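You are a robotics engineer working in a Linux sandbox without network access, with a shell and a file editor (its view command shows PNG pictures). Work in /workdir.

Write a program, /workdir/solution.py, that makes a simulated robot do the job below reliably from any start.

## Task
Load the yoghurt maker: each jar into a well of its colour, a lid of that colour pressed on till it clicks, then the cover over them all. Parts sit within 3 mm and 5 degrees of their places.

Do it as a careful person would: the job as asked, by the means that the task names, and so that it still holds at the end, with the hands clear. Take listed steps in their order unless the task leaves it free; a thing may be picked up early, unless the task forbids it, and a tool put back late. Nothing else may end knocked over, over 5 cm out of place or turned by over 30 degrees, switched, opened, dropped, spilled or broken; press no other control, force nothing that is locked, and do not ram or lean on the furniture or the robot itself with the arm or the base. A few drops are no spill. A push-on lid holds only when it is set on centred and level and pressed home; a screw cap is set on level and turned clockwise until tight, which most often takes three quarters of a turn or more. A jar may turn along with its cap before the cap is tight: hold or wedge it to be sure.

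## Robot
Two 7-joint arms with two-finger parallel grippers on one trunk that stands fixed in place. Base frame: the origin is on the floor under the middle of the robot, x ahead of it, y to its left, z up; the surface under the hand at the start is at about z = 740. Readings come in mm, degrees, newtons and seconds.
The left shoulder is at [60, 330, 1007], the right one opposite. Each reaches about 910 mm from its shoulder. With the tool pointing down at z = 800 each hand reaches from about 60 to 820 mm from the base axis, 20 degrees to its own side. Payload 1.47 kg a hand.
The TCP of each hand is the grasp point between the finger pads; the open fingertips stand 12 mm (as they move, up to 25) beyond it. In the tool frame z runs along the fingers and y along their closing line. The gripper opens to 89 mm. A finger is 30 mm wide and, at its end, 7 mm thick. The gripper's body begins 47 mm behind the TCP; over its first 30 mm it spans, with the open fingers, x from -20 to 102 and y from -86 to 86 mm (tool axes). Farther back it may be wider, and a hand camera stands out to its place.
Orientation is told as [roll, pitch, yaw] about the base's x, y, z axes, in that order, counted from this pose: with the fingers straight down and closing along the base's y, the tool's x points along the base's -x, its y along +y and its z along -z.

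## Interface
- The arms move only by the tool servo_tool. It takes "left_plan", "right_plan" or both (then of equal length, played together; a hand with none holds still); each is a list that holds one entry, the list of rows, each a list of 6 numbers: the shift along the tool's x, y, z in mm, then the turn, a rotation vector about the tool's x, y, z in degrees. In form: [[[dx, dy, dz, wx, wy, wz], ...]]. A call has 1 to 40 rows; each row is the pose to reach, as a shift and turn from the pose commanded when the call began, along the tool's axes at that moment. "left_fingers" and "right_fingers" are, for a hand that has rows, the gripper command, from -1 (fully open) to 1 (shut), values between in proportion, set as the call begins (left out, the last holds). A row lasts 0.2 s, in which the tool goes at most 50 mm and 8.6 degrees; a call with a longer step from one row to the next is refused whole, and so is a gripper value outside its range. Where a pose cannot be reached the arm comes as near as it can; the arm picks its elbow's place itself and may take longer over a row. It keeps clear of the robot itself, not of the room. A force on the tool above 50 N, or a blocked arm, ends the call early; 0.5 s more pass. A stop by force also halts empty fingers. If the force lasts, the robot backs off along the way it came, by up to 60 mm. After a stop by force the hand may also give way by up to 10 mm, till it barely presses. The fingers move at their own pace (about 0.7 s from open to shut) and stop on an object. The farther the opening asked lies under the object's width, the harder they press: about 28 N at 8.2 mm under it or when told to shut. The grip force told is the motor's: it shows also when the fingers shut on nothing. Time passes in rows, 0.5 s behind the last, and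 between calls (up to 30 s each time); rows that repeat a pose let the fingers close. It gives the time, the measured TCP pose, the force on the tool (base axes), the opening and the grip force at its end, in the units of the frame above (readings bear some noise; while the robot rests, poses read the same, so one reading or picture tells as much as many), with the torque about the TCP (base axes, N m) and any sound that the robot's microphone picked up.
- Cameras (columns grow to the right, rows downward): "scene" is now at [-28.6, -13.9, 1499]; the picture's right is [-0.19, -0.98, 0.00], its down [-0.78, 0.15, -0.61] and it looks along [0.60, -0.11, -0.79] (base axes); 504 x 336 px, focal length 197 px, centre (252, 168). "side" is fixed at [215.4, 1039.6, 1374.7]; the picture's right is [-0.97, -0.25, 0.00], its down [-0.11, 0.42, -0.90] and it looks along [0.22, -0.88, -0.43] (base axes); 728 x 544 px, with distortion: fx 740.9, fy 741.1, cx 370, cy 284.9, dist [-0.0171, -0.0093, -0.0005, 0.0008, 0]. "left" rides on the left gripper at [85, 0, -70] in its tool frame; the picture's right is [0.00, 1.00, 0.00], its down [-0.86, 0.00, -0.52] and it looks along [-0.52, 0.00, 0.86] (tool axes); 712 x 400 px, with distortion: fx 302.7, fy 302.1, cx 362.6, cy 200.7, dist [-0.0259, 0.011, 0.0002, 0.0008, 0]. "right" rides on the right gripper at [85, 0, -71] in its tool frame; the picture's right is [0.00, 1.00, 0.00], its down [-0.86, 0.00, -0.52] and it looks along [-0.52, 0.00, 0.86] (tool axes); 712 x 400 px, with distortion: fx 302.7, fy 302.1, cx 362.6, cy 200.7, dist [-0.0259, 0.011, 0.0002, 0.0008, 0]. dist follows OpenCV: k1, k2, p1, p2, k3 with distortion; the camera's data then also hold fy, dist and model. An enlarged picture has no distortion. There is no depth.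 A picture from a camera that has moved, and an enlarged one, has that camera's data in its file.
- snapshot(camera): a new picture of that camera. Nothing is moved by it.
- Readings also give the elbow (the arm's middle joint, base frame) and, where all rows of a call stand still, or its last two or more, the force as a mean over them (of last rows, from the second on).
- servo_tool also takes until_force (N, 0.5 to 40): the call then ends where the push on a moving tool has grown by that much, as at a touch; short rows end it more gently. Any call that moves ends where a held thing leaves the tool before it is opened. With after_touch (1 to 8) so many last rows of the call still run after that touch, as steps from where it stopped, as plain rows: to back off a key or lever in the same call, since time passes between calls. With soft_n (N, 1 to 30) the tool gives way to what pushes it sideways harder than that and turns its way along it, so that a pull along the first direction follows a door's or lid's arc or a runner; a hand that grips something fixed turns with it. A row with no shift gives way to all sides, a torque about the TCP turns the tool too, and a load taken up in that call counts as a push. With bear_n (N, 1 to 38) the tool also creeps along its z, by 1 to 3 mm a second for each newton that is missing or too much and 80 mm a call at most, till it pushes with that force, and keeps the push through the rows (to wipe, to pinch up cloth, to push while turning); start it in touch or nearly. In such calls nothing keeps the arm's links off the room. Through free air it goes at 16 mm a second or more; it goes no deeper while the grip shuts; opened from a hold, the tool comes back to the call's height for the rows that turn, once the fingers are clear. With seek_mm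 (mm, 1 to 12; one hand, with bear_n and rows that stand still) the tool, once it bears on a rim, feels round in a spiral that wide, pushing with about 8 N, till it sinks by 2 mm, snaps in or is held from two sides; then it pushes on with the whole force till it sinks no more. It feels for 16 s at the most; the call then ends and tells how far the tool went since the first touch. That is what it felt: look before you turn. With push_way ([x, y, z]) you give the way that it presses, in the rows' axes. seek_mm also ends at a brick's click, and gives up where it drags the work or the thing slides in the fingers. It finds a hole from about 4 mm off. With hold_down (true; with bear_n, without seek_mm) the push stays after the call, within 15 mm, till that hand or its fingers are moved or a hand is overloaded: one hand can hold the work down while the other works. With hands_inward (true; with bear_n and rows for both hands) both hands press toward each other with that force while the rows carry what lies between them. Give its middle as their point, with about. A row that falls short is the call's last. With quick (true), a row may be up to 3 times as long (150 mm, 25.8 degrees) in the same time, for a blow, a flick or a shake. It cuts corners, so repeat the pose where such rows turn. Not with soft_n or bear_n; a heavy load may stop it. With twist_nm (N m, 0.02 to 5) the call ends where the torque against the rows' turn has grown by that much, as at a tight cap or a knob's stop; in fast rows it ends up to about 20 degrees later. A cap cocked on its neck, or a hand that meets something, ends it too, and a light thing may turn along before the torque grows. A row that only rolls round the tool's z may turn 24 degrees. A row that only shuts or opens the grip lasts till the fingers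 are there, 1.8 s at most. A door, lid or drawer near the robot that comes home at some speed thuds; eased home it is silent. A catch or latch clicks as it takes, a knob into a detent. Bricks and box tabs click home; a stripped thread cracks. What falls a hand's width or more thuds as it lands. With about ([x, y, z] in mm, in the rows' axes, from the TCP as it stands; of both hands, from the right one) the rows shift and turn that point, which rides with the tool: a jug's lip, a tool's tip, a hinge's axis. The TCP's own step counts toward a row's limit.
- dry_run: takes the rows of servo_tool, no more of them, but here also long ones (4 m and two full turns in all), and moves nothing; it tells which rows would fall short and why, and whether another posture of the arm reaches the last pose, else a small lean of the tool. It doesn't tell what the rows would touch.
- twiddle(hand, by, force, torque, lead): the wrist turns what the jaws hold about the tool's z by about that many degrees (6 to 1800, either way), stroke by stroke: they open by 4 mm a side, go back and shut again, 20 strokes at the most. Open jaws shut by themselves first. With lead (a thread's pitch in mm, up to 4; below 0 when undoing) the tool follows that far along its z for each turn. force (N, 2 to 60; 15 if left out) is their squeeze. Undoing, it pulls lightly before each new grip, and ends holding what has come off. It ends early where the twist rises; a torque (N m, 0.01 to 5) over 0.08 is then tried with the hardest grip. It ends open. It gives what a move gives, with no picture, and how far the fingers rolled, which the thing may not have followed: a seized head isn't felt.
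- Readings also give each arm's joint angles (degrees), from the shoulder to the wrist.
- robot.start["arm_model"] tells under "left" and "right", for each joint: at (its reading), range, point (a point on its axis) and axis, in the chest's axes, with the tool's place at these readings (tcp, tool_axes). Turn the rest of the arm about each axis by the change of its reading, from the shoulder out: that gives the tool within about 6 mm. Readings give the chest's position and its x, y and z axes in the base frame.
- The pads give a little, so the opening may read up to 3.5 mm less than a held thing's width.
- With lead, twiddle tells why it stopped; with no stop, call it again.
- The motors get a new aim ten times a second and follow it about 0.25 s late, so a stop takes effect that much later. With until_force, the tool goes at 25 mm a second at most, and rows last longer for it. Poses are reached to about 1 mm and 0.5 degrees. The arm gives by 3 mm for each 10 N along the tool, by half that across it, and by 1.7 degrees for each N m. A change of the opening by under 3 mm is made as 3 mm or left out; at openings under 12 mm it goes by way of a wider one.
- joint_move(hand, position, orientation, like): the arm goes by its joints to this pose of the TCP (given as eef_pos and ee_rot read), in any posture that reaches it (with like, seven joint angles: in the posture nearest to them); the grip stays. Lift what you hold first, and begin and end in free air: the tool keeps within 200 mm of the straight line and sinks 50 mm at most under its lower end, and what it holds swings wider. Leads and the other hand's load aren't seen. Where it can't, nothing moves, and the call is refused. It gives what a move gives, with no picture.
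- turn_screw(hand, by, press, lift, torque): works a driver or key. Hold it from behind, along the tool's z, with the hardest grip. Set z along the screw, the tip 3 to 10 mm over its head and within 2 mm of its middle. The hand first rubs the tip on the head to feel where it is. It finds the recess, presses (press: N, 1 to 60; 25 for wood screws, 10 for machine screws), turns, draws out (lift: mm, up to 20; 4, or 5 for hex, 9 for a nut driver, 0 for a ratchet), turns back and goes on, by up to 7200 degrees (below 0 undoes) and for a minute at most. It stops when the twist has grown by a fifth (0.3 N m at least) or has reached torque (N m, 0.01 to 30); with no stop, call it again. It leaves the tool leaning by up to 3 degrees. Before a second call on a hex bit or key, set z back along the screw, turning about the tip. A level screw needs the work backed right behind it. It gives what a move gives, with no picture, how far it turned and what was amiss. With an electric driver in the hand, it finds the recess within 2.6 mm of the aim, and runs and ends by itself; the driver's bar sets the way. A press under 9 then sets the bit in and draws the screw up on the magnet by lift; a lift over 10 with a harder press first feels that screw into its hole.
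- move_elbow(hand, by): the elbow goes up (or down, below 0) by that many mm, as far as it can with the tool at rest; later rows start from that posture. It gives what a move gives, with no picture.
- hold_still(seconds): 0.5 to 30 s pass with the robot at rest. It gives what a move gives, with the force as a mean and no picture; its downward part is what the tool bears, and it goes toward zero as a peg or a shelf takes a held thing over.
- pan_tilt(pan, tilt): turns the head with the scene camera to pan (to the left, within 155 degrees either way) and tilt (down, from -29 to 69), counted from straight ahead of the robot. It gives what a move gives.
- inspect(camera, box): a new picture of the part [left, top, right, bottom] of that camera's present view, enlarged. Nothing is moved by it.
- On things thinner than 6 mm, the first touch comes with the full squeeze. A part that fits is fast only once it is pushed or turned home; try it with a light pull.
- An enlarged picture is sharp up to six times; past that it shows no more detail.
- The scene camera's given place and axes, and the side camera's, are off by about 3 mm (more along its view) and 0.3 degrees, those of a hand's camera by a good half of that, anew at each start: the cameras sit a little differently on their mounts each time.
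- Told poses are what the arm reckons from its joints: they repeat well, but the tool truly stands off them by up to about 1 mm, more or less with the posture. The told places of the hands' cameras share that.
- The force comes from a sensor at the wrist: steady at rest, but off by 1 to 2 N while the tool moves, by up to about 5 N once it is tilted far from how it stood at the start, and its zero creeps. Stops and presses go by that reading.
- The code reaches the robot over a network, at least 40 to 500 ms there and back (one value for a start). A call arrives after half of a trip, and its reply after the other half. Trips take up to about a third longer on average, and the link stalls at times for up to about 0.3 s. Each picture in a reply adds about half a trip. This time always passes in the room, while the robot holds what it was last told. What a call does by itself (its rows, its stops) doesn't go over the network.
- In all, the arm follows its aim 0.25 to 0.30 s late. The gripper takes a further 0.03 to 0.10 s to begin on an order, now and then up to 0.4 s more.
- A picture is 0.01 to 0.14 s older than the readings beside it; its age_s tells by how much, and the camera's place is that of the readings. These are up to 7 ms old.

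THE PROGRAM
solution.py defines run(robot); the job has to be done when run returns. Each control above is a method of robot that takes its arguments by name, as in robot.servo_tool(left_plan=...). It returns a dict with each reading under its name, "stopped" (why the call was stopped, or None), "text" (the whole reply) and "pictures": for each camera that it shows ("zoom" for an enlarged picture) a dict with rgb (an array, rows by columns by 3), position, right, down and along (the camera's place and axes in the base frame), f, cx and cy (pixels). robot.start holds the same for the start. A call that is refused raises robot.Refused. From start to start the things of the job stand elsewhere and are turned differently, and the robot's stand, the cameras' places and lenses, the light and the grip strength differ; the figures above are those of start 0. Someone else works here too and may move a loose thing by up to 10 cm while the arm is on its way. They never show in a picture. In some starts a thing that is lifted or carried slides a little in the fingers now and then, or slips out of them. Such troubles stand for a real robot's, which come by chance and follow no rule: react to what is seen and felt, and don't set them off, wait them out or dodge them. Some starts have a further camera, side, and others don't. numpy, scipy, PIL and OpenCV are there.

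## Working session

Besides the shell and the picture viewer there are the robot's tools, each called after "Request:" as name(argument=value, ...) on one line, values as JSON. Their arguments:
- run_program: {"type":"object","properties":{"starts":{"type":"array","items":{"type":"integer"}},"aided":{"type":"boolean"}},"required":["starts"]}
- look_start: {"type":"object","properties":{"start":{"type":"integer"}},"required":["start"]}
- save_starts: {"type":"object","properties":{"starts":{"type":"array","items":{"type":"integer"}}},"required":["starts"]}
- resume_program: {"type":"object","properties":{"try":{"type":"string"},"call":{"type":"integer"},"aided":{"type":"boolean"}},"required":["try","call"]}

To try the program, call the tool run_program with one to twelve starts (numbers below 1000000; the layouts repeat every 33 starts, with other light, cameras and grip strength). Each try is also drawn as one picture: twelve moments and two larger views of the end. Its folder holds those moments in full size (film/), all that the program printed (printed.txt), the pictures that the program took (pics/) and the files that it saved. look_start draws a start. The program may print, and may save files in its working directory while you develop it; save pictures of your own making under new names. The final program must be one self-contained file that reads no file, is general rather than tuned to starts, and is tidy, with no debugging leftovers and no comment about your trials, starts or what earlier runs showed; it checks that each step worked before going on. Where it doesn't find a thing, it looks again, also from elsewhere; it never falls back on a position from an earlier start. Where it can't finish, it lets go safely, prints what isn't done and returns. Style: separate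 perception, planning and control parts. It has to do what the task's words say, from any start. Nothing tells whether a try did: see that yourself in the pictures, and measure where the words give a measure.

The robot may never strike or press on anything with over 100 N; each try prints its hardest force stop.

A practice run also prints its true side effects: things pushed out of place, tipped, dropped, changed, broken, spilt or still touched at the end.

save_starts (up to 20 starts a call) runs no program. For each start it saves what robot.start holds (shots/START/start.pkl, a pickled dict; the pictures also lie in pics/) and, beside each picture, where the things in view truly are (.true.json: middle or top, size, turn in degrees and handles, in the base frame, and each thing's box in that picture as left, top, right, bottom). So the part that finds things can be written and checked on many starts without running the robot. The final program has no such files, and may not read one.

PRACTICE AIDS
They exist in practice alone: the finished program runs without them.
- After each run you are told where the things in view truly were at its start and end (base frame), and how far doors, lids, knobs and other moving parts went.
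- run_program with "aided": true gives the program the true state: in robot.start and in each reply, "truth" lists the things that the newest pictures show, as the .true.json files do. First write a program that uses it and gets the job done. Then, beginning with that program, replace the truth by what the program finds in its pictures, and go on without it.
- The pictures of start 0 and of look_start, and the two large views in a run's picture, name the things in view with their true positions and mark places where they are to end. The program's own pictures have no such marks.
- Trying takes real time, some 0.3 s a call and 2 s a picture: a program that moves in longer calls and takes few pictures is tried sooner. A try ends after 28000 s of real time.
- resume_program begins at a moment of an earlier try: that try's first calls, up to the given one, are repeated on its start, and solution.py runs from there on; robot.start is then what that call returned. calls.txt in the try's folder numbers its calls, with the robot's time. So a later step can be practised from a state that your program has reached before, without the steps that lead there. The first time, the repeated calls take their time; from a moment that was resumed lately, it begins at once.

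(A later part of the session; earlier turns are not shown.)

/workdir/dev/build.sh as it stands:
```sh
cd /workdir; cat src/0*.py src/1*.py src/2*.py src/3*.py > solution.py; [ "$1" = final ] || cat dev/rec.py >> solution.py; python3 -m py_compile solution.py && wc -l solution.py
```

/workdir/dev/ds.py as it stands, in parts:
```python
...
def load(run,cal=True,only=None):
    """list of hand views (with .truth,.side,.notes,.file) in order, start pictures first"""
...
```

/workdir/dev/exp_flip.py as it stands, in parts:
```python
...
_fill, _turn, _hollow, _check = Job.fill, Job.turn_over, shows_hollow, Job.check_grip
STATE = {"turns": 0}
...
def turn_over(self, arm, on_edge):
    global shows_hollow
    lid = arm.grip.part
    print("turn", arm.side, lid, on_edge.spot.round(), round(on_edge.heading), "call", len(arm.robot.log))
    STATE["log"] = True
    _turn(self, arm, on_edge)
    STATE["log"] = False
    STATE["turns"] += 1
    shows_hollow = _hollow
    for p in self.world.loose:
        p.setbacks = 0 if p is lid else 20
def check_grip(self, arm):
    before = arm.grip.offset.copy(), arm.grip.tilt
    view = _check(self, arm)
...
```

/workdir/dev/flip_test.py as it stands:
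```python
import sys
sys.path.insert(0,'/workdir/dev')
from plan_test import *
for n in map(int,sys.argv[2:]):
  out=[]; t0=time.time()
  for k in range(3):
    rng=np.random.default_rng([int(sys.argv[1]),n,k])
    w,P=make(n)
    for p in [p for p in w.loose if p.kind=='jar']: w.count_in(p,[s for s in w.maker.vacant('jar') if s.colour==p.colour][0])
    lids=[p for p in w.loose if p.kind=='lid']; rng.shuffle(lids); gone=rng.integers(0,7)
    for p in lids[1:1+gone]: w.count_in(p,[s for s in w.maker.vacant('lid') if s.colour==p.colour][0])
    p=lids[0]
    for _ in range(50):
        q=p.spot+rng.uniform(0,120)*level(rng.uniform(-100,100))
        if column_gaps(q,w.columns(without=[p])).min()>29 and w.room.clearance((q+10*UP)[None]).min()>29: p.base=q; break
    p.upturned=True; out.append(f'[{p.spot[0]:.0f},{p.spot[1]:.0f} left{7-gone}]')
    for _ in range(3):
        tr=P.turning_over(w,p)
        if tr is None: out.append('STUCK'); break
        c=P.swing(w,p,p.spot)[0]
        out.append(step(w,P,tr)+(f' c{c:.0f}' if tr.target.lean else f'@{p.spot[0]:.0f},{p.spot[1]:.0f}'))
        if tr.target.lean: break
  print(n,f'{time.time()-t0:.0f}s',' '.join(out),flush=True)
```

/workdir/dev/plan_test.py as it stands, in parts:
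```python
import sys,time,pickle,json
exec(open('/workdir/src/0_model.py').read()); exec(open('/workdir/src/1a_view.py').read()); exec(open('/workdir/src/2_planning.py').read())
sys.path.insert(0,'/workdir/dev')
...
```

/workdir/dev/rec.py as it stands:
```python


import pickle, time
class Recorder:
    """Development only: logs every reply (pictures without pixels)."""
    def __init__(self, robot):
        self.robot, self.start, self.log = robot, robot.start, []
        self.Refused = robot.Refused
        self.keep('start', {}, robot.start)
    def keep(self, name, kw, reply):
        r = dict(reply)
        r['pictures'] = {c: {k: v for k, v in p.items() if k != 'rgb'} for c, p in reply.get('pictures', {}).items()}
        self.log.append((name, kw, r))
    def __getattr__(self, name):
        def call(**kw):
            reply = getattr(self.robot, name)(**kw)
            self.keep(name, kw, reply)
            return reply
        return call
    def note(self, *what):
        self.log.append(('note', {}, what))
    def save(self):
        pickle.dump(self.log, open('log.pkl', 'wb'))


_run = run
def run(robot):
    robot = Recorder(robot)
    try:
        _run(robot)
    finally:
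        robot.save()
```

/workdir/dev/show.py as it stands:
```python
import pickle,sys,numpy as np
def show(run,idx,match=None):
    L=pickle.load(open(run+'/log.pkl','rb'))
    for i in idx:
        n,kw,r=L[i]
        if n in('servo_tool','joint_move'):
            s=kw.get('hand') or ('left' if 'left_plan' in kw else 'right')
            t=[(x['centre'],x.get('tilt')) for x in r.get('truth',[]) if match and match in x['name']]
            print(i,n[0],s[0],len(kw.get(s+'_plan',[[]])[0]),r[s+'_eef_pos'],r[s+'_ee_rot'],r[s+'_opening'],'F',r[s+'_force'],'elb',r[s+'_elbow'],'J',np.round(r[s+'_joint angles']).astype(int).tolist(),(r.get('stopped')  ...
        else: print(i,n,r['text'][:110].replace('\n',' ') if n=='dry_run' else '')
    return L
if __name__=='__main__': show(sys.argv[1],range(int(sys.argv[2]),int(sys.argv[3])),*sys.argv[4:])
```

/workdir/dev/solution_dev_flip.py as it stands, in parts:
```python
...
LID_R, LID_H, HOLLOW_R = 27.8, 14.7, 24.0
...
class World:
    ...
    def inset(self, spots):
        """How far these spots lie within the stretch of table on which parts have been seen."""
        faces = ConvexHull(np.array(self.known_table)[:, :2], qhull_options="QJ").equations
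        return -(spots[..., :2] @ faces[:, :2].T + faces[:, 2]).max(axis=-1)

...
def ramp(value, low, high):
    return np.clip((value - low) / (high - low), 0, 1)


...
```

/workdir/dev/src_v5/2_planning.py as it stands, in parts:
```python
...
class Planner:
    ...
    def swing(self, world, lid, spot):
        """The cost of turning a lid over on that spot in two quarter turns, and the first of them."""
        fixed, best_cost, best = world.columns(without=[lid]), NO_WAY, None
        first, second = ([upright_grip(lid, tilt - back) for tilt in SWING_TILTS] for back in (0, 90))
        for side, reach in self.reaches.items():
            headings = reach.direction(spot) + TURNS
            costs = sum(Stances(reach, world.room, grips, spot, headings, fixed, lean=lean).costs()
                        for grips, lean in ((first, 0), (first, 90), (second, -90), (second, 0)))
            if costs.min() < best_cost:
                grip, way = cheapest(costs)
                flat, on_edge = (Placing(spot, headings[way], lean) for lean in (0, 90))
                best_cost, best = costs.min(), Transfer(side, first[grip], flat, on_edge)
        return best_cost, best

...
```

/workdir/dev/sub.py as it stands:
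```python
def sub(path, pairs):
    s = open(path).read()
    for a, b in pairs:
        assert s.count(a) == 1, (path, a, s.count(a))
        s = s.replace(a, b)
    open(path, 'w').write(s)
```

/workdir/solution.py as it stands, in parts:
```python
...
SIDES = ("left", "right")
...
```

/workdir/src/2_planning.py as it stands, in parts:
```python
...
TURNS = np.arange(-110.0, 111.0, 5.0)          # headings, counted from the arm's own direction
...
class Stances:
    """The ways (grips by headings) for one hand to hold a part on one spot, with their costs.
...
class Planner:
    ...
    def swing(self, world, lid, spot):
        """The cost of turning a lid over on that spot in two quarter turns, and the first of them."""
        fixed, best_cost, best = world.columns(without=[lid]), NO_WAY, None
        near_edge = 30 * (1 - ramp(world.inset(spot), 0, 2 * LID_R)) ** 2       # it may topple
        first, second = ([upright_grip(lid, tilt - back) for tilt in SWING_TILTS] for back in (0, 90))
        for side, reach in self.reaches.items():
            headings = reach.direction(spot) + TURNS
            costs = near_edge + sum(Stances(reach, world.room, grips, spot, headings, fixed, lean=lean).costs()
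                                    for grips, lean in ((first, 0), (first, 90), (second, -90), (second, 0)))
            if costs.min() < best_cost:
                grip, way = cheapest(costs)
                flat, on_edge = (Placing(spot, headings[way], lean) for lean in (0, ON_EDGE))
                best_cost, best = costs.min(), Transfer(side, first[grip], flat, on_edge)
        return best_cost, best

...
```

```bash
cd /workdir && cp -r src dev/src_v6 && python3 - <<'E'
import sys; sys.path.insert(0,'dev')
from sub import sub
sub('src/2_planning.py',[
("""        near_edge = 30 * (1 - ramp(world.inset(spot), 0, 2 * LID_R)) ** 2       # it may topple
""","""        near_edge = 30 * (1 - ramp(world.inset(spot), 0, 2 * LID_R)) ** 2       # it may topple
        head_on = 16 * np.cos(np.radians(TURNS)) ** 4       # the wrist passes straight, and the arm winds up
"""),
("""            costs = near_edge + sum(Stances(reach, world.room, grips, spot, headings, fixed, lean=lean).costs()
                                    for grips, lean in ((first, 0), (first, 90), (second, -90), (second, 0)))
""","""            costs = sum(Stances(reach, world.room, grips, spot, headings, fixed, lean=lean).costs()
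                        for grips, lean in ((first, 0), (first, 90), (second, -90), (second, 0)))
            costs = costs + near_edge + head_on
"""),
])
E
sh dev/build.sh final; sed -n 1,60p dev/plan_test.py; (timeout 550 python3 dev/flip_test.py 1 0 5 13 27 > /tmp/f1.txt &  timeout 550 python3 dev/flip_test.py 1 7 10 14 22 > /tmp/f2.txt; wait); cat /tmp/f1.txt /tmp/f2.txt
```

```text
1895 solution.py
import sys,time,pickle,json
exec(open('/workdir/src/0_model.py').read()); exec(open('/workdir/src/1a_view.py').read()); exec(open('/workdir/src/2_planning.py').read())
sys.path.insert(0,'/workdir/dev')
import os; os.chdir('/workdir/dev')
from g4 import truth
COL={'blueberry':'blue','maple':'yellow','strawberry':'red'}
TB=pickle.load(open('table.pkl','rb'))
def fake_room(xe,ye):
    cell=5.; corner=(200,-750); X,Y=np.mgrid[200:1150:cell,-750:600:cell]; H=np.zeros_like(X)
    H[(X>xe+268)&(Y>ye+3)]=905
    card=(X>xe+410)&(X<xe+640)&(Y>ye-450)&(Y<ye-20); H[card]=740+(X[card]-xe-410)*1.2
    return Room(corner,cell,H,740.)
def make(n):
    T=truth(n); s=pickle.load(open(f'../shots/{n}/start.pkl','rb'))
    M=[t for t in T if t['name']=='yoghurt maker'][0]
    maker=Maker([*M['centre'][:2],740],M['yaw']+270,['blue','red','yellow','blue','yellow','red','yellow'])
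    loose=[]
    for t in T:
        k=t['name'].split(); 
        if k[-1]=='maker': continue
        loose.append(Part(k[-1],'' if k[-1]=='cover' else COL.get(k[0],k[0]),np.array([*t['centre'][:2],740.])))
    xe,ye=TB[n]; xe=30+50*round((xe-30)/50); ye=40+50*round((ye-40)/50)
    w=World(maker,loose,fake_room(xe,ye),[p.base.copy() for p in loose]+[maker.base])
    return w,Planner({h:Reach(s['arm_model'][h],np.array(s['chest position'])) for h in SIDES})
def step(w,P,tr):
    g=tr.grip; p=g.part
    r=next(P.routes(w,tr.side,tr.source.pose(g),tr.target.pose(g,50),g.width,g),None)
    out=f"{tr.side[0]}{g.tilt-tr.source.lean:.0f}({tr.source.heading:.0f},{tr.target.heading:.0f})>{tr.seat.well if tr.seat else 'E' if g.by_ends else 'L' if tr.target.lean else 'S'}"+('' if r else 'NOROUTE')
    if tr.seat: w.count_in(p,tr.seat)
    else:
        was=p.lying
        q=Part.resting(p.kind,p.colour,tr.target.spot,tr.target.up(g)); p.base,p.up=q.base,q.up
        p.times_staged=0 if was and p.upright else p.times_staged+1
    return out
if __name__=='__main__':
  mode=sys.argv[1]; rng=np.random.default_rng(1)
  for n in map(int,sys.argv[2:]):
    w,P=make(n); t0=time.time(); out=[]
    if mode=='all':
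      for kind in ('jar','lid','cover'):
        while w.maker.vacant(kind):
            tr=P.next_transfer(w,kind)
            if tr is None: out.append('STUCK '+str([p.base[:2] for p in w.loose if p.kind==kind])); break
            out.append(step(w,P,tr))
        out.append('|')
    else:
      for k in range(4):
        w,P=make(n); jars=[p for p in w.loose if p.kind=='jar']; rng.shuffle(jars); gone=rng.integers(0,6)
        for p in jars[1:1+gone]: w.count_in(p,[s for s in w.maker.vacant('jar') if s.colour==p.colour][0])
        p=jars[0]; a=rng.uniform(0,360)
        for _ in range(50):
            q=Part.resting('jar',p.colour,p.spot+rng.uniform(10,40)*level(rng.uniform(0,360)),level(a))
            if column_gaps(q.spot,w.columns(without=[p])).min()>33: break
        p.base,p.up=q.base,q.up; out.append(f'[{p.spot[0]:.0f},{p.spot[1]:.0f} a{a:.0f} n{7-gone}]')
        while p.lying:
            tr=P.righting(w,p)
            if tr is None: out.append('STUCK'); break
            out.append(step(w,P,tr))
    print(n,w.maker.base[:2],f'{time.time()-t0:.0f}s',' '.join(out),flush=True)
0 33s [496,-15 left1] l15(-28,-38)>S@449,30 l60(-103,-103)>L c33 [405,-56 left3] r0(38,40)>S@449,0 l60(25,25)>L c33 [414,-198 left5] l5(-36,-31)>S@489,70 l60(-96,-96)>L c33
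5 28s [553,-376 left2] r0(-5,30)>S@609,-19 l60(48,48)>L c34 [573,-388 left1] r0(14,32)>S@599,1 l60(-106,-106)>L c34 [580,-299 left5] r0(-2,33)>S@639,41 l60(58,58)>L c34
13 29s [570,-13 left5] l0(-69,-25)>S@616,69 l60(40,40)>L c33 [632,-419 left4] r0(-34,36)>S@596,59 l60(38,38)>L c33 [646,-409 left4] r5(-8,36)>S@596,59 l60(38,38)>L c33
27 20s [649,119 left4] l15(-80,-23)>S@501,145 l60(42,42)>L c33 [524,399 left7] l5(18,-14)>S@521,215 l60(-79,-79)>L c33 [639,183 left1] l0(-14,-12)>S@501,105 l60(43,43)>L c33
7 22s [569,-111 left5] l15(-21,-36)>S@558,-32 l60(34,34)>L c33 [644,114 left7] l0(-20,-30)>S@558,48 l60(-95,-95)>L c33 [533,-393 left6] r5(-8,33)>S@568,-2 l60(42,42)>L c34
10 27s [442,7 left5] r0(41,39)>S@580,86 l60(40,40)>L c33 [473,-259 left3] r20(5,35)>S@500,-24 l60(26,26)>L c33 [508,-422 left6] r5(8,37)>S@580,66 l60(38,38)>L c33
14 24s [483,-3 left3] r0(13,40)>S@515,53 l60(34,34)>L c33 [729,253 left2] l0(-42,-29)>S@525,73 l60(36,36)>L c33 [521,69 left4] l60(31,31)>L c33
22 16s [424,69 left6] r60(-17,-17)>L c34 [419,-263 left6] r0(-19,37)>S@537,36 l60(33,33)>L c33 [431,182 left6] l0(-22,-31)>S@447,96 l60(-96,-96)>L c33
```

```bash
cd /workdir && sh dev/build.sh && cat dev/exp_flip.py >> solution.py && python3 -m py_compile solution.py
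```

```text
1927 solution.py
```

Request:
run_program(starts=[60,47,55,63], aided=true)

```text
start 60: the program ran to its end; ended at 2072 s after 1276 calls; force stops 0; side effects: none; picture: runs/034_start60/film.png
truly, at the start (base frame, mm): yoghurt maker middle [633.0, -35.0, 765.0], turned -92.0 degrees; blueberry yoghurt jar middle [636.0, 221.0, 772.0], turned -117.0 degrees; maple yoghurt jar middle [443.0, 247.0, 772.0], turned 105.0 degrees; strawberry yoghurt jar middle [612.0, 303.0, 772.0], turned 11.0 degrees; maple yoghurt jar middle [545.0, 135.0, 772.0], turned -109.0 degrees; blueberry yoghurt jar middle [744.0, 311.0, 772.0], turned -80.0 degrees; strawberry yoghurt jar middle [732.0, 139.0, 772.0], turned -48.0 degrees; maple yoghurt jar middle [554.0, 219.0, 772.0], turned -101.0 degrees; yoghurt maker cover middle [676.0, -309.0, 796.0], turned -88.0 degrees; blue jar lid middle [531.0, 321.0, 747.0], turned 101.0 degrees; yellow jar lid middle [437.0, -242.0, 747.0], turned 1.0 degrees; red jar lid middle [431.0, -23.0, 747.0], turned 13.0 degrees; yellow jar lid middle [451.0, 140.0, 747.0], turned 124.0 degrees; blue jar lid middle [481.0, -335.0, 747.0], turned 82.0 degrees; red jar lid middle [639.0, 135.0, 747.0], turned -94.0 degrees; yellow jar lid middle [450.0, -141.0, 747.0], turned -93.0 degrees
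truly, at the end (base frame, mm): yoghurt maker middle [633.0, -35.0, 765.0], turned -92.0 degrees; blueberry yoghurt jar middle [702.0, -5.0, 810.0], turned 17.0 degrees; maple yoghurt jar middle [700.0, -69.0, 810.0], turned 101.0 degrees; strawberry yoghurt jar middle [653.0, 37.0, 810.0], turned -12.0 degrees; maple yoghurt jar middle [589.0, 25.0, 810.0], turned -116.0 degrees; blueberry yoghurt jar middle [559.0, -34.0, 810.0], turned -75.0 degrees; strawberry yoghurt jar middle [649.0, -109.0, 810.0], turned -82.0 degrees; maple yoghurt jar middle [585.0, -93.0, 810.0], turned -127.0 degrees; yoghurt maker cover middle [676.0, -309.0, 796.0], turned -88.0 degrees; blue jar lid middle [702.0, -5.0, 839.0], turned 49.0 degrees; yellow jar lid middle [589.0, 25.0, 839.0], turned 21.0 degrees; red jar lid middle [649.0, -109.0, 839.0], turned -7.0 degrees; yellow jar lid middle [585.0, -93.0, 839.0], turned 108.0 degrees; blue jar lid middle [537.0, 143.0, 747.0], turned -145.0 degrees; red jar lid middle [653.0, 37.0, 839.0], turned -61.0 degrees; yellow jar lid middle [700.0, -69.0, 839.0], turned -66.0 degrees
Setback: the blue jar slipped out of the fingers
turn left blue lid [500. 227. 740.] -78 call 307
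Setback: the blue lid slipped out of the fingers
Setback: the blue lid of well 3 does not go in
Setback: the blue lid of well 3 does not go in
Setback: the blue lid slipped out of the fingers
Setback: the blue lid of well 3 does not go in
Setback: the blue lid of well 3 does not go in
Setback: the blue lid of well 3 does not go in
Setback: the blue lid of well 3 does not go in
Setback: the blue lid of well 3 does not go in
Setback: the blue lid of well 3 does not go in
Not done: the blue lid of well 3 is not in place
Not done: the cover is not in place

start 47: the program ran to its end; ended at 657 s after 349 calls; force stops 0; side effects: none; picture: runs/034_start47/film.png
truly, at the start (base frame, mm): yoghurt maker middle [627.0, -102.0, 765.0], turned -88.0 degrees; blueberry yoghurt jar middle [621.0, 189.0, 772.0], turned -105.0 degrees; maple yoghurt jar middle [719.0, 81.0, 772.0], turned 8.0 degrees; strawberry yoghurt jar middle [474.0, 264.0, 772.0], turned 30.0 degrees; maple yoghurt jar middle [536.0, 96.0, 772.0], turned -115.0 degrees; blueberry yoghurt jar middle [742.0, 283.0, 772.0], turned 167.0 degrees; strawberry yoghurt jar middle [702.0, 181.0, 772.0], turned -92.0 degrees; maple yoghurt jar middle [633.0, 91.0, 772.0], turned 38.0 degrees; yoghurt maker cover middle [687.0, -397.0, 796.0], turned -62.0 degrees; blue jar lid middle [447.0, 172.0, 747.0], turned 47.0 degrees; yellow jar lid middle [454.0, -232.0, 747.0], turned 15.0 degrees; red jar lid middle [447.0, -38.0, 747.0], turned -79.0 degrees; yellow jar lid middle [630.0, 284.0, 747.0], turned 123.0 degrees; blue jar lid middle [415.0, -324.0, 747.0], turned 157.0 degrees; red jar lid middle [436.0, 61.0, 747.0], turned -115.0 degrees; yellow jar lid middle [448.0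, -123.0, 747.0], turned 163.0 degrees
truly, at the end (base frame, mm): yoghurt maker middle [627.0, -102.0, 765.0], turned -88.0 degrees; blueberry yoghurt jar middle [552.0, -106.0, 810.0], turned -168.0 degrees; maple yoghurt jar middle [583.0, -163.0, 810.0], turned -15.0 degrees; strawberry yoghurt jar middle [647.0, -175.0, 810.0], turned -10.0 degrees; maple yoghurt jar middle [697.0, -133.0, 810.0], turned -140.0 degrees; blueberry yoghurt jar middle [694.0, -67.0, 810.0], turned 66.0 degrees; strawberry yoghurt jar middle [642.0, -29.0, 810.0], turned -96.0 degrees; maple yoghurt jar middle [579.0, -46.0, 810.0], turned 25.0 degrees; yoghurt maker cover middle [687.0, -397.0, 796.0], turned -62.0 degrees; blue jar lid middle [552.0, -106.0, 839.0], turned 7.0 degrees; yellow jar lid middle [454.0, -232.0, 747.0], turned 15.0 degrees; red jar lid middle [447.0, -38.0, 747.0], turned -79.0 degrees; yellow jar lid middle [630.0, 284.0, 747.0], turned 123.0 degrees; blue jar lid middle [415.0, -324.0, 747.0], turned 157.0 degrees; red jar lid middle [436.0, 61.0, 747.0], turned -115.0 degrees; yellow jar lid middle [448.0, -123.0, 747.0], turned 163.0 degrees
turn left blue lid [525. 152. 740.] -86 call 231
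Setback: the blue lid lies the other way up
turn left blue lid [525. 151. 739.] -86 call 294
seated blue lid

start 55: the program ran to its end; ended at 750 s after 406 calls; force stops 0; side effects: none; picture: runs/034_start55/film.png
truly, at the start (base frame, mm): yoghurt maker middle [580.0, -190.0, 765.0], turned -90.0 degrees; blueberry yoghurt jar middle [584.0, 107.0, 772.0], turned -90.0 degrees; maple yoghurt jar middle [680.0, -20.0, 772.0], turned -85.0 degrees; strawberry yoghurt jar middle [499.0, 180.0, 772.0], turned 152.0 degrees; maple yoghurt jar middle [581.0, -14.0, 772.0], turned 88.0 degrees; blueberry yoghurt jar middle [681.0, 187.0, 772.0], turned 19.0 degrees; strawberry yoghurt jar middle [680.0, 67.0, 772.0], turned -26.0 degrees; maple yoghurt jar middle [502.0, 39.0, 772.0], turned -107.0 degrees; yoghurt maker cover middle [653.0, -513.0, 796.0], turned -169.0 degrees; blue jar lid middle [399.0, 176.0, 747.0], turned -131.0 degrees; yellow jar lid middle [411.0, -371.0, 747.0], turned 155.0 degrees; red jar lid middle [401.0, -144.0, 747.0], turned -29.0 degrees; yellow jar lid middle [408.0, 75.0, 747.0], turned -17.0 degrees; blue jar lid middle [451.0, -514.0, 747.0], turned 28.0 degrees; red jar lid middle [357.0, -29.0, 747.0], turned 34.0 degrees; yellow jar lid middle [413.0, -264.0, 747.0], turned 9.0 degrees
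truly, at the end (base frame, mm): yoghurt maker middle [580.0, -190.0, 765.0], turned -90.0 degrees; blueberry yoghurt jar middle [648.0, -157.0, 810.0], turned -74.0 degrees; maple yoghurt jar middle [649.0, -222.0, 810.0], turned -91.0 degrees; strawberry yoghurt jar middle [597.0, -263.0, 810.0], turned 106.0 degrees; maple yoghurt jar middle [534.0, -249.0, 810.0], turned 67.0 degrees; blueberry yoghurt jar middle [505.0, -191.0, 810.0], turned -59.0 degrees; strawberry yoghurt jar middle [597.0, -118.0, 810.0], turned -43.0 degrees; maple yoghurt jar middle [534.0, -131.0, 810.0], turned -118.0 degrees; yoghurt maker cover middle [653.0, -513.0, 796.0], turned -169.0 degrees; blue jar lid middle [399.0, 176.0, 747.0], turned -131.0 degrees; yellow jar lid middle [534.0, -249.0, 839.0], turned 136.0 degrees; red jar lid middle [401.0, -144.0, 747.0], turned -29.0 degrees; yellow jar lid middle [408.0, 75.0, 747.0], turned -17.0 degrees; blue jar lid middle [451.0, -514.0, 747.0], turned 28.0 degrees; red jar lid middle [357.0, -29.0, 747.0], turned 34.0 degrees; yellow jar lid middle [413.0, -264.0, 747.0], turned 9.0 degrees
Setback: the yellow jar is no longer where it was
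turn left yellow lid [505.  27. 740.] 31 call 288
Setback: the yellow lid lies the other way up
turn left yellow lid [503.  27. 741.] 31 call 352
seated yellow lid

start 63: the program ran to its end; ended at 685 s after 396 calls; force stops 0; side effects: none; picture: runs/034_start63/film.png
truly, at the start (base frame, mm): yoghurt maker middle [730.0, -90.0, 765.0], turned -90.0 degrees; blueberry yoghurt jar middle [708.0, 267.0, 772.0], turned -93.0 degrees; maple yoghurt jar middle [819.0, 258.0, 772.0], turned -71.0 degrees; strawberry yoghurt jar middle [623.0, 262.0, 772.0], turned 65.0 degrees; maple yoghurt jar middle [653.0, 89.0, 772.0], turned -109.0 degrees; blueberry yoghurt jar middle [717.0, 178.0, 772.0], turned 153.0 degrees; strawberry yoghurt jar middle [814.0, 142.0, 772.0], turned 16.0 degrees; maple yoghurt jar middle [541.0, 228.0, 772.0], turned 87.0 degrees; yoghurt maker cover middle [881.0, -384.0, 796.0], turned 2.0 degrees; blue jar lid middle [545.0, -2.0, 747.0], turned -98.0 degrees; yellow jar lid middle [692.0, -453.0, 747.0], turned -132.0 degrees; red jar lid middle [557.0, -128.0, 747.0], turned 11.0 degrees; yellow jar lid middle [632.0, 174.0, 747.0], turned -88.0 degrees; blue jar lid middle [532.0, -312.0, 747.0], turned -58.0 degrees; red jar lid middle [560.0, 85.0, 747.0], turned 24.0 degrees; yellow jar lid middle [706.0, -292.0, 747.0], turned 174.0 degrees
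truly, at the end (base frame, mm): yoghurt maker middle [730.0, -90.0, 765.0], turned -90.0 degrees; blueberry yoghurt jar middle [655.0, -90.0, 810.0], turned -122.0 degrees; maple yoghurt jar middle [683.0, -149.0, 810.0], turned -133.0 degrees; strawberry yoghurt jar middle [747.0, -163.0, 810.0], turned 33.0 degrees; maple yoghurt jar middle [798.0, -122.0, 810.0], turned -88.0 degrees; blueberry yoghurt jar middle [798.0, -58.0, 810.0], turned 135.0 degrees; strawberry yoghurt jar middle [747.0, -17.0, 810.0], turned 4.0 degrees; maple yoghurt jar middle [684.0, -31.0, 810.0], turned 73.0 degrees; yoghurt maker cover middle [881.0, -384.0, 796.0], turned 2.0 degrees; blue jar lid middle [545.0, -2.0, 747.0], turned -98.0 degrees; yellow jar lid middle [692.0, -453.0, 747.0], turned -132.0 degrees; red jar lid middle [557.0, -128.0, 747.0], turned 11.0 degrees; yellow jar lid middle [632.0, 174.0, 747.0], turned -88.0 degrees; blue jar lid middle [798.0, -58.0, 839.0], turned -36.0 degrees; red jar lid middle [560.0, 85.0, 747.0], turned 24.0 degrees; yellow jar lid middle [706.0, -292.0, 747.0], turned 174.0 degrees
Setback: the yellow jar is no longer where it was
turn right blue lid [ 584. -271.  741.] -59 call 274
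Setback: the blue lid lies the other way up
turn right blue lid [ 585. -270.  742.] -59 call 339
seated blue lid
```

```bash
cd /workdir && sh dev/build.sh final && python3 dev/show.py runs/034_start60 303 335 "blue jar lid" | cut -c1-330; python3 - <<'E'
import pickle,numpy as np
L=pickle.load(open('/workdir/runs/034_start60/log.pkl','rb'))
last=None
for i,(n,kw,r) in enumerate(L):
    T=[t for t in r.get('truth',[]) if t['name']=='blue jar lid' and t['centre'][2]<760 and t['centre'][1]>0]
    if T and i>300:
        k=(tuple(np.round(np.array(T[0]['centre'])/8)),round(T[0].get('tilt',0)/20))
        if k!=last: print(i,T[0]['centre'],T[0].get('tilt'))
        last=k
for s in (55,63):
    L=pickle.load(open(f'/workdir/runs/034_start{s}/log.pkl','rb')); seen=set()
    for i,(n,kw,r) in enumerate(L[:200]):
        for t in r.get('truth',[]):
            if t['name']=='maple yoghurt jar' and t['centre'][2]<774:
                k=tuple(np.round(np.array(t['centre'][:2])/10))
                if k not in seen: seen.add(k); print(s,i,t['centre'])
E
```

```text
1895 solution.py
303 s l 3 [497.8, 241.5, 802.4] [0.1, 60.0, 102.0] 68.8 F [0.1, -0.7, -0.9] elb [147.1, 571.1, 1158.7] J [99, -55, -111, 139, 21, 27, -117]  [([531.0, 321.0, 747.0], 0), ([502.0, 226.0, 747.0], 0)]
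304 s l 12 [498.4, 241.2, 766.8] [0.1, 60.0, 102.0] 68.8 F [0.2, -0.8, -1.0] elb [163.8, 577.9, 1135.0] J [103, -60, -117, 137, 19, 24, -120]  [([531.0, 321.0, 747.0], 0), ([502.0, 226.0, 747.0], 0)]
305 s l 4 [498.1, 241.2, 765.6] [0.1, 60.0, 102.0] 54.8 F [0.1, -0.8, -1.0] elb [164.1, 577.9, 1133.9] J [103, -60, -117, 137, 19, 24, -120]  [([531.0, 321.0, 747.0], 0), ([502.0, 226.0, 748.0], 0)]
306 snapshot 
307 dry_run every row is in reach
308 s l 7 [497.5, 241.5, 862.4] [-0.9, 60.0, 101.1] 54.8 F [0.2, -0.9, -1.1] elb [117.0, 558.1, 1190.0] J [91, -50, -101, 141, 23, 32, -112]  [([531.0, 321.0, 747.0], 0), ([501.0, 226.0, 844.0], 1)]
309 s l 19 [504.0, 208.3, 862.1] [-0.6, -33.3, 102.2] 35.5 F [0.0, -0.7, 0.4] elb [248.2, 346.9, 1237.2] J [162, -33, -126, 107, -47, 87, -23] stopped in row 19 (left hand): the held thing left the tool; the comma [([531.0, 321.0, 747.0], 0), ([532.0, 143.0, 750.0], 176)]
310 s l 4 [503.9, 208.5, 862.1] [0.1, -33.4, 101.8] 43.6 F [-0.1, -0.6, 0.3] elb [251.9, 350.8, 1234.0] J [161, -34, -124, 106, -48, 88, -23]  [([531.0, 321.0, 747.0], 0), ([532.0, 143.0, 747.0], 180)]
311 s l 17 [359.4, 419.9, 1077.0] [0.2, -0.3, -179.9] 43.6 F [0.3, -0.6, 0.1] elb [5.9, 191.2, 1265.0] J [121, 39, -151, 127, 18, 88, -36]  [([531.0, 321.0, 747.0], 0), ([532.0, 143.0, 747.0], 180)]
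312 j l 0 [359.6, 419.6, 1077.0] [0.3, -0.4, 180.0] 43.6 F [0.2, -0.5, 0.1] elb [-54.0, 330.0, 1281.8] J [-4, -32, -9, 128, -5, 85, -12]  [([531.0, 321.0, 747.0], 0), ([532.0, 143.0, 747.0], 180)]
313 s l 10 [620.3, 300.8, 1075.3] [0.2, 40.1, 180.0] 88.8 F [-1.2, -0.9, -0.4] elb [64.1, 327.0, 1304.9] J [0, -9, 3, 127, -4, 22, 6]  [([531.0, 321.0, 747.0], 0), ([532.0, 143.0, 747.0], 180)]
314 snapshot 
315 s l 5 [620.0, 190.8, 1075.1] [-0.1, 40.1, 179.9] 88.8 F [-1.1, -1.0, -0.4] elb [80.9, 316.8, 1304.0] J [1, -6, 14, 122, -20, 26, 30]  [([531.0, 321.0, 747.0], 0), ([532.0, 143.0, 747.0], 180)]
316 snapshot 
317 s l 7 [620.5, 10.7, 1074.7] [-0.1, 40.1, 179.9] 88.8 F [-1.1, -1.1, -0.6] elb [155.0, 286.8, 1285.9] J [12, 11, 25, 101, -41, 42, 60]  [([531.0, 321.0, 747.0], 0), ([532.0, 143.0, 747.0], 180)]
318 snapshot 
319 s l 5 [519.6, 10.3, 1074.8] [-0.1, 20.1, -180.0] 88.8 F [-0.5, -0.7, -0.2] elb [117.9, 292.1, 1297.1] J [11, 4, 29, 101, -17, 61, 46]  [([531.0, 321.0, 747.0], 0), ([532.0, 143.0, 747.0], 180)]
320 snapshot 
321 s l 7 [519.6, 191.4, 1075.1] [-0.1, 20.1, -179.9] 88.8 F [-0.5, -0.7, -0.1] elb [32.1, 318.1, 1303.1] J [3, -15, 15, 121, -3, 55, 19]  [([531.0, 321.0, 747.0], 0), ([532.0, 143.0, 747.0], 180)]
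322 snapshot 
323 s l 5 [520.0, 300.8, 1075.3] [-0.1, 20.1, -179.9] 88.8 F [-0.6, -0.7, -0.2] elb [14.2, 326.0, 1300.8] J [0, -19, 4, 125, 0, 54, 4]  [([531.0, 321.0, 747.0], 0), ([532.0, 143.0, 747.0], 180)]
324 snapshot 
325 s l 10 [359.2, 419.7, 1077.3] [-0.1, 0.2, 180.0] 88.8 F [0.2, -0.4, -0.1] elb [-56.0, 325.1, 1280.8] J [-6, -33, -8, 128, -4, 84, -12]  [([531.0, 321.0, 747.0], 0), ([532.0, 143.0, 747.0], 180)]
326 s r 9 [621.0, -449.7, 1077.6] [-0.1, 39.8, -179.8] 88.8 F [0.4, -1.1, 0.1] elb [79.0, -332.9, 1304.1] J [-16, -6, 2, 122, 20, 27, -29]  [([531.0, 321.0, 747.0], 0), ([532.0, 143.0, 747.0], 180)]
327 snapshot 
328 s r 6 [620.6, -329.2, 1077.1] [0.0, 39.9, -179.9] 88.8 F [0.1, -1.3, -0.1] elb [64.0, -318.1, 1304.0] J [-14, -10, 14, 126, 6, 23, -4]  [([531.0, 321.0, 747.0], 0), ([532.0, 143.0, 747.0], 180)]
329 snapshot 
330 s r 6 [620.4, -189.1, 1077.2] [-0.1, 39.9, -180.0] 88.8 F [0.1, -1.1, -0.4] elb [79.2, -308.1, 1303.0] J [-14, -6, 29, 122, -16, 26, 28]  [([531.0, 321.0, 747.0], 0), ([532.0, 143.0, 747.0], 180)]
331 snapshot 
332 s r 5 [520.8, -189.2, 1078.1] [-0.1, 20.0, -180.0] 88.8 F [0.1, -0.8, -0.3] elb [28.0, -298.9, 1300.9] J [-11, -16, 28, 120, 2, 55, 15]  [([531.0, 321.0, 747.0], 0), ([532.0, 143.0, 747.0], 180)]
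333 snapshot 
334 s r 9 [521.5, -429.4, 1077.4] [-0.1, 20.0, -180.0] 88.8 F [0.1, -0.3, -0.4] elb [29.8, -316.9, 1302.9] J [-18, -16, 3, 122, 7, 55, -18]  [([531.0, 321.0, 747.0], 0), ([532.0, 143.0, 747.0], 180)]
301 [531.0, 321.0, 747.0] 0
579 [531.0, 321.0, 748.0] 0
582 [532.0, 144.0, 747.0] 180
712 [532.0, 143.0, 753.0] 180
750 [533.0, 143.0, 747.0] 180
788 [532.0, 143.0, 747.0] 180
836 [532.0, 144.0, 753.0] 180
837 [533.0, 143.0, 748.0] 180
874 [533.0, 143.0, 747.0] 180
920 [533.0, 144.0, 752.0] 180
922 [534.0, 144.0, 747.0] 180
958 [534.0, 144.0, 748.0] 180
1011 [535.0, 143.0, 747.0] 180
1047 [535.0, 144.0, 748.0] 180
1223 [536.0, 143.0, 747.0] 180
1271 [536.0, 143.0, 753.0] 180
1272 [537.0, 143.0, 747.0] 180
55 0 [680.0, -20.0, 772.0]
55 0 [581.0, -14.0, 772.0]
55 0 [502.0, 39.0, 772.0]
63 0 [819.0, 258.0, 772.0]
63 0 [653.0, 89.0, 772.0]
63 0 [541.0, 228.0, 772.0]
63 83 [552.0, 162.0, 772.0]
```

```bash
cd /workdir && python3 - <<'E'
import pickle,numpy as np
L=pickle.load(open('/workdir/runs/034_start55/log.pkl','rb')); seen={}
for i,(n,kw,r) in enumerate(L):
    for t in r.get('truth',[]):
        if 'yoghurt jar' in t['name'] and t['centre'][2]<774:
            k=(t['name'],*np.round(np.array(t['centre'][:2])/6))
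            if k not in seen: seen[k]=1; print(i,t['name'],t['centre'])
# surveys
print([i for i,(n,kw,r) in enumerate(L) if n=='servo_tool' and abs(r['left_eef_pos'][0]-620)<3 and abs(r['left_eef_pos'][1]-300)<3 and 'left_plan' in kw])
E
```

```text
0 blueberry yoghurt jar [584.0, 107.0, 772.0]
0 maple yoghurt jar [680.0, -20.0, 772.0]
0 strawberry yoghurt jar [499.0, 180.0, 772.0]
0 maple yoghurt jar [581.0, -14.0, 772.0]
0 blueberry yoghurt jar [681.0, 187.0, 772.0]
0 strawberry yoghurt jar [680.0, 67.0, 772.0]
0 maple yoghurt jar [502.0, 39.0, 772.0]
167 blueberry yoghurt jar [515.0, 169.0, 772.0]
200 maple yoghurt jar [449.0, -14.0, 772.0]
[5, 203, 318]
```

Request:
resume_program(try="034_start60", call=312, aided=false)

```text
start 60: the program crashed; ended at 572 s after 0 calls; force stops 0; side effects: none; picture: runs/035_start60/film.png
truly, at the start (base frame, mm): yoghurt maker middle [633.0, -35.0, 765.0], turned -92.0 degrees; blueberry yoghurt jar middle [636.0, 221.0, 772.0], turned -117.0 degrees; maple yoghurt jar middle [443.0, 247.0, 772.0], turned 105.0 degrees; strawberry yoghurt jar middle [612.0, 303.0, 772.0], turned 11.0 degrees; maple yoghurt jar middle [545.0, 135.0, 772.0], turned -109.0 degrees; blueberry yoghurt jar middle [744.0, 311.0, 772.0], turned -80.0 degrees; strawberry yoghurt jar middle [732.0, 139.0, 772.0], turned -48.0 degrees; maple yoghurt jar middle [554.0, 219.0, 772.0], turned -101.0 degrees; yoghurt maker cover middle [676.0, -309.0, 796.0], turned -88.0 degrees; blue jar lid middle [531.0, 321.0, 747.0], turned 101.0 degrees; yellow jar lid middle [437.0, -242.0, 747.0], turned 1.0 degrees; red jar lid middle [431.0, -23.0, 747.0], turned 13.0 degrees; yellow jar lid middle [451.0, 140.0, 747.0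], turned 124.0 degrees; blue jar lid middle [481.0, -335.0, 747.0], turned 82.0 degrees; red jar lid middle [639.0, 135.0, 747.0], turned -94.0 degrees; yellow jar lid middle [450.0, -141.0, 747.0], turned -93.0 degrees
truly, at the end (base frame, mm): yoghurt maker middle [633.0, -35.0, 765.0], turned -92.0 degrees; blueberry yoghurt jar middle [702.0, -5.0, 810.0], turned 17.0 degrees; maple yoghurt jar middle [700.0, -69.0, 810.0], turned 101.0 degrees; strawberry yoghurt jar middle [652.0, 37.0, 810.0], turned -13.0 degrees; maple yoghurt jar middle [589.0, 25.0, 810.0], turned -116.0 degrees; blueberry yoghurt jar middle [559.0, -33.0, 810.0], turned -75.0 degrees; strawberry yoghurt jar middle [648.0, -109.0, 810.0], turned -82.0 degrees; maple yoghurt jar middle [585.0, -93.0, 810.0], turned -127.0 degrees; yoghurt maker cover middle [676.0, -309.0, 796.0], turned -88.0 degrees; blue jar lid middle [531.0, 321.0, 747.0], turned 101.0 degrees; yellow jar lid middle [437.0, -242.0, 747.0], turned 1.0 degrees; red jar lid middle [431.0, -23.0, 747.0], turned 13.0 degrees; yellow jar lid middle [451.0, 140.0, 747.0], turned 124.0 degrees; blue jar lid middle [532.0, 143.0, 747.0], turned -138.0 degrees; red jar lid middle [604.0, 113.0, 747.0], turned -102.0 degrees; yellow jar lid middle [450.0, -141.0, 747.0], turned -93.0 degrees
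Traceback (most recent call last):
  File "solution.py", line 1888, in run
    job = Job(robot)
  File "solution.py", line 1536, in __init__
    self.arms = {side: Arm(robot, side) for side in SIDES}
                       ~~~^^^^^^^^^^^^^
  File "solution.py", line 1378, in __init__
    self.camera = Camera(robot.start["pictures"][side], self.position, self.axes)
                         ~~~~~~~~~~~~~~~~~~~~~~~^^^^^^
KeyError: 'left'
```

```bash
cd /workdir && cat > dev/resume_shim.py <<'E'


_run_resumed = run
def run(robot):
    pictures = {side: robot.snapshot(camera=side)["pictures"][side] for side in SIDES}
    robot.start["pictures"] = pictures
    _run_resumed(robot)
E
sh dev/build.sh && cat dev/resume_shim.py >> solution.py && python3 -m py_compile solution.py
```

```text
1927 solution.py
```

Request:
resume_program(try="034_start60", call=312, aided=false)

```text
start 60: the program ran to its end; ended at 1221 s after 508 calls; force stops 0; side effects: none; picture: runs/036_start60/film.png
truly, at the start (base frame, mm): yoghurt maker middle [633.0, -35.0, 765.0], turned -92.0 degrees; blueberry yoghurt jar middle [636.0, 221.0, 772.0], turned -117.0 degrees; maple yoghurt jar middle [443.0, 247.0, 772.0], turned 105.0 degrees; strawberry yoghurt jar middle [612.0, 303.0, 772.0], turned 11.0 degrees; maple yoghurt jar middle [545.0, 135.0, 772.0], turned -109.0 degrees; blueberry yoghurt jar middle [744.0, 311.0, 772.0], turned -80.0 degrees; strawberry yoghurt jar middle [732.0, 139.0, 772.0], turned -48.0 degrees; maple yoghurt jar middle [554.0, 219.0, 772.0], turned -101.0 degrees; yoghurt maker cover middle [676.0, -309.0, 796.0], turned -88.0 degrees; blue jar lid middle [531.0, 321.0, 747.0], turned 101.0 degrees; yellow jar lid middle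 [437.0, -242.0, 747.0], turned 1.0 degrees; red jar lid middle [431.0, -23.0, 747.0], turned 13.0 degrees; yellow jar lid middle [451.0, 140.0, 747.0], turned 124.0 degrees; blue jar lid middle [481.0, -335.0, 747.0], turned 82.0 degrees; red jar lid middle [639.0, 135.0, 747.0], turned -94.0 degrees; yellow jar lid middle [450.0, -141.0, 747.0], turned -93.0 degrees
truly, at the end (base frame, mm): yoghurt maker middle [633.0, -35.0, 765.0], turned -92.0 degrees; blueberry yoghurt jar middle [702.0, -5.0, 810.0], turned 17.0 degrees; maple yoghurt jar middle [700.0, -69.0, 810.0], turned 101.0 degrees; strawberry yoghurt jar middle [652.0, 37.0, 810.0], turned -13.0 degrees; maple yoghurt jar middle [589.0, 25.0, 810.0], turned -116.0 degrees; blueberry yoghurt jar middle [559.0, -33.0, 810.0], turned -75.0 degrees; strawberry yoghurt jar middle [648.0, -109.0, 810.0], turned -82.0 degrees; maple yoghurt jar middle [585.0, -93.0, 810.0], turned -127.0 degrees; yoghurt maker cover middle [676.0, -309.0, 796.0], turned -88.0 degrees; blue jar lid middle [531.0, 321.0, 747.0], turned 101.0 degrees; yellow jar lid middle [437.0, -242.0, 747.0], turned 1.0 degrees; red jar lid middle [431.0, -23.0, 747.0], turned 13.0 degrees; yellow jar lid middle [451.0, 140.0, 747.0], turned 124.0 degrees; blue jar lid middle [532.0, 143.0, 747.0], turned -138.0 degrees; red jar lid middle [604.0, 113.0, 747.0], turned -102.0 degrees; yellow jar lid middle [450.0, -141.0, 747.0], turned -93.0 degrees
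Setback: the yoghurt maker is not in sight
Setback: the yoghurt maker is not in sight
Setback: the yoghurt maker is not in sight
Setback: the yoghurt maker is not in sight
Setback: the yoghurt maker is not in sight
Setback: the yoghurt maker is not in sight
Setback: the yoghurt maker is not in sight
Not done: the yoghurt maker was not found
```

```bash
cd /workdir && python3 - <<'E'
import sys; sys.path.insert(0,'dev')
from sub import sub
sub('dev/exp_flip.py',[("""    _turn(self, arm, on_edge)
    STATE["log"] = False
    STATE["turns"] += 1
    shows_hollow = _hollow
    for p in self.world.loose:
        p.setbacks = 0 if p is lid else 20
""","""    try:
        _turn(self, arm, on_edge)
    finally:
        STATE["turns"] += 1
        shows_hollow = _hollow
        for p in self.world.loose:
            p.setbacks = 0 if p is lid else 20
""")])
E
sh dev/build.sh && cat dev/exp_flip.py >> solution.py && python3 -m py_compile solution.py
```

```text
1927 solution.py
```

Request:
run_program(starts=[60], aided=true)

```text
start 60: the program ran to its end; ended at 952 s after 563 calls; force stops 0; side effects: none; picture: runs/037_start60/film.png
truly, at the start (base frame, mm): yoghurt maker middle [633.0, -35.0, 765.0], turned -92.0 degrees; blueberry yoghurt jar middle [636.0, 221.0, 772.0], turned -117.0 degrees; maple yoghurt jar middle [443.0, 247.0, 772.0], turned 105.0 degrees; strawberry yoghurt jar middle [612.0, 303.0, 772.0], turned 11.0 degrees; maple yoghurt jar middle [545.0, 135.0, 772.0], turned -109.0 degrees; blueberry yoghurt jar middle [744.0, 311.0, 772.0], turned -80.0 degrees; strawberry yoghurt jar middle [732.0, 139.0, 772.0], turned -48.0 degrees; maple yoghurt jar middle [554.0, 219.0, 772.0], turned -101.0 degrees; yoghurt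 maker cover middle [676.0, -309.0, 796.0], turned -88.0 degrees; blue jar lid middle [531.0, 321.0, 747.0], turned 101.0 degrees; yellow jar lid middle [437.0, -242.0, 747.0], turned 1.0 degrees; red jar lid middle [431.0, -23.0, 747.0], turned 13.0 degrees; yellow jar lid middle [451.0, 140.0, 747.0], turned 124.0 degrees; blue jar lid middle [481.0, -335.0, 747.0], turned 82.0 degrees; red jar lid middle [639.0, 135.0, 747.0], turned -94.0 degrees; yellow jar lid middle [450.0, -141.0, 747.0], turned -93.0 degrees
truly, at the end (base frame, mm): yoghurt maker middle [633.0, -35.0, 765.0], turned -92.0 degrees; blueberry yoghurt jar middle [702.0, -4.0, 810.0], turned -134.0 degrees; maple yoghurt jar middle [700.0, -69.0, 810.0], turned 111.0 degrees; strawberry yoghurt jar middle [653.0, 37.0, 810.0], turned -12.0 degrees; maple yoghurt jar middle [589.0, 25.0, 810.0], turned -119.0 degrees; blueberry yoghurt jar middle [559.0, -33.0, 810.0], turned -59.0 degrees; strawberry yoghurt jar middle [647.0, -109.0, 810.0], turned -69.0 degrees; maple yoghurt jar middle [585.0, -93.0, 810.0], turned -124.0 degrees; yoghurt maker cover middle [633.0, -34.0, 826.0], turned -63.0 degrees; blue jar lid middle [702.0, -4.0, 839.0], turned 52.0 degrees; yellow jar lid middle [585.0, -93.0, 839.0], turned 18.0 degrees; red jar lid middle [647.0, -109.0, 839.0], turned -7.0 degrees; yellow jar lid middle [589.0, 25.0, 839.0], turned 109.0 degrees; blue jar lid middle [559.0, -33.0, 839.0], turned 176.0 degrees; red jar lid middle [653.0, 37.0, 839.0], turned -78.0 degrees; yellow jar lid middle [700.0, -69.0, 839.0], turned -66.0 degrees
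turn left blue lid [540. 227. 741.] -77 call 225
Setback: the blue lid slipped out of the fingers
Setback: the blue lid lies the other way up
```

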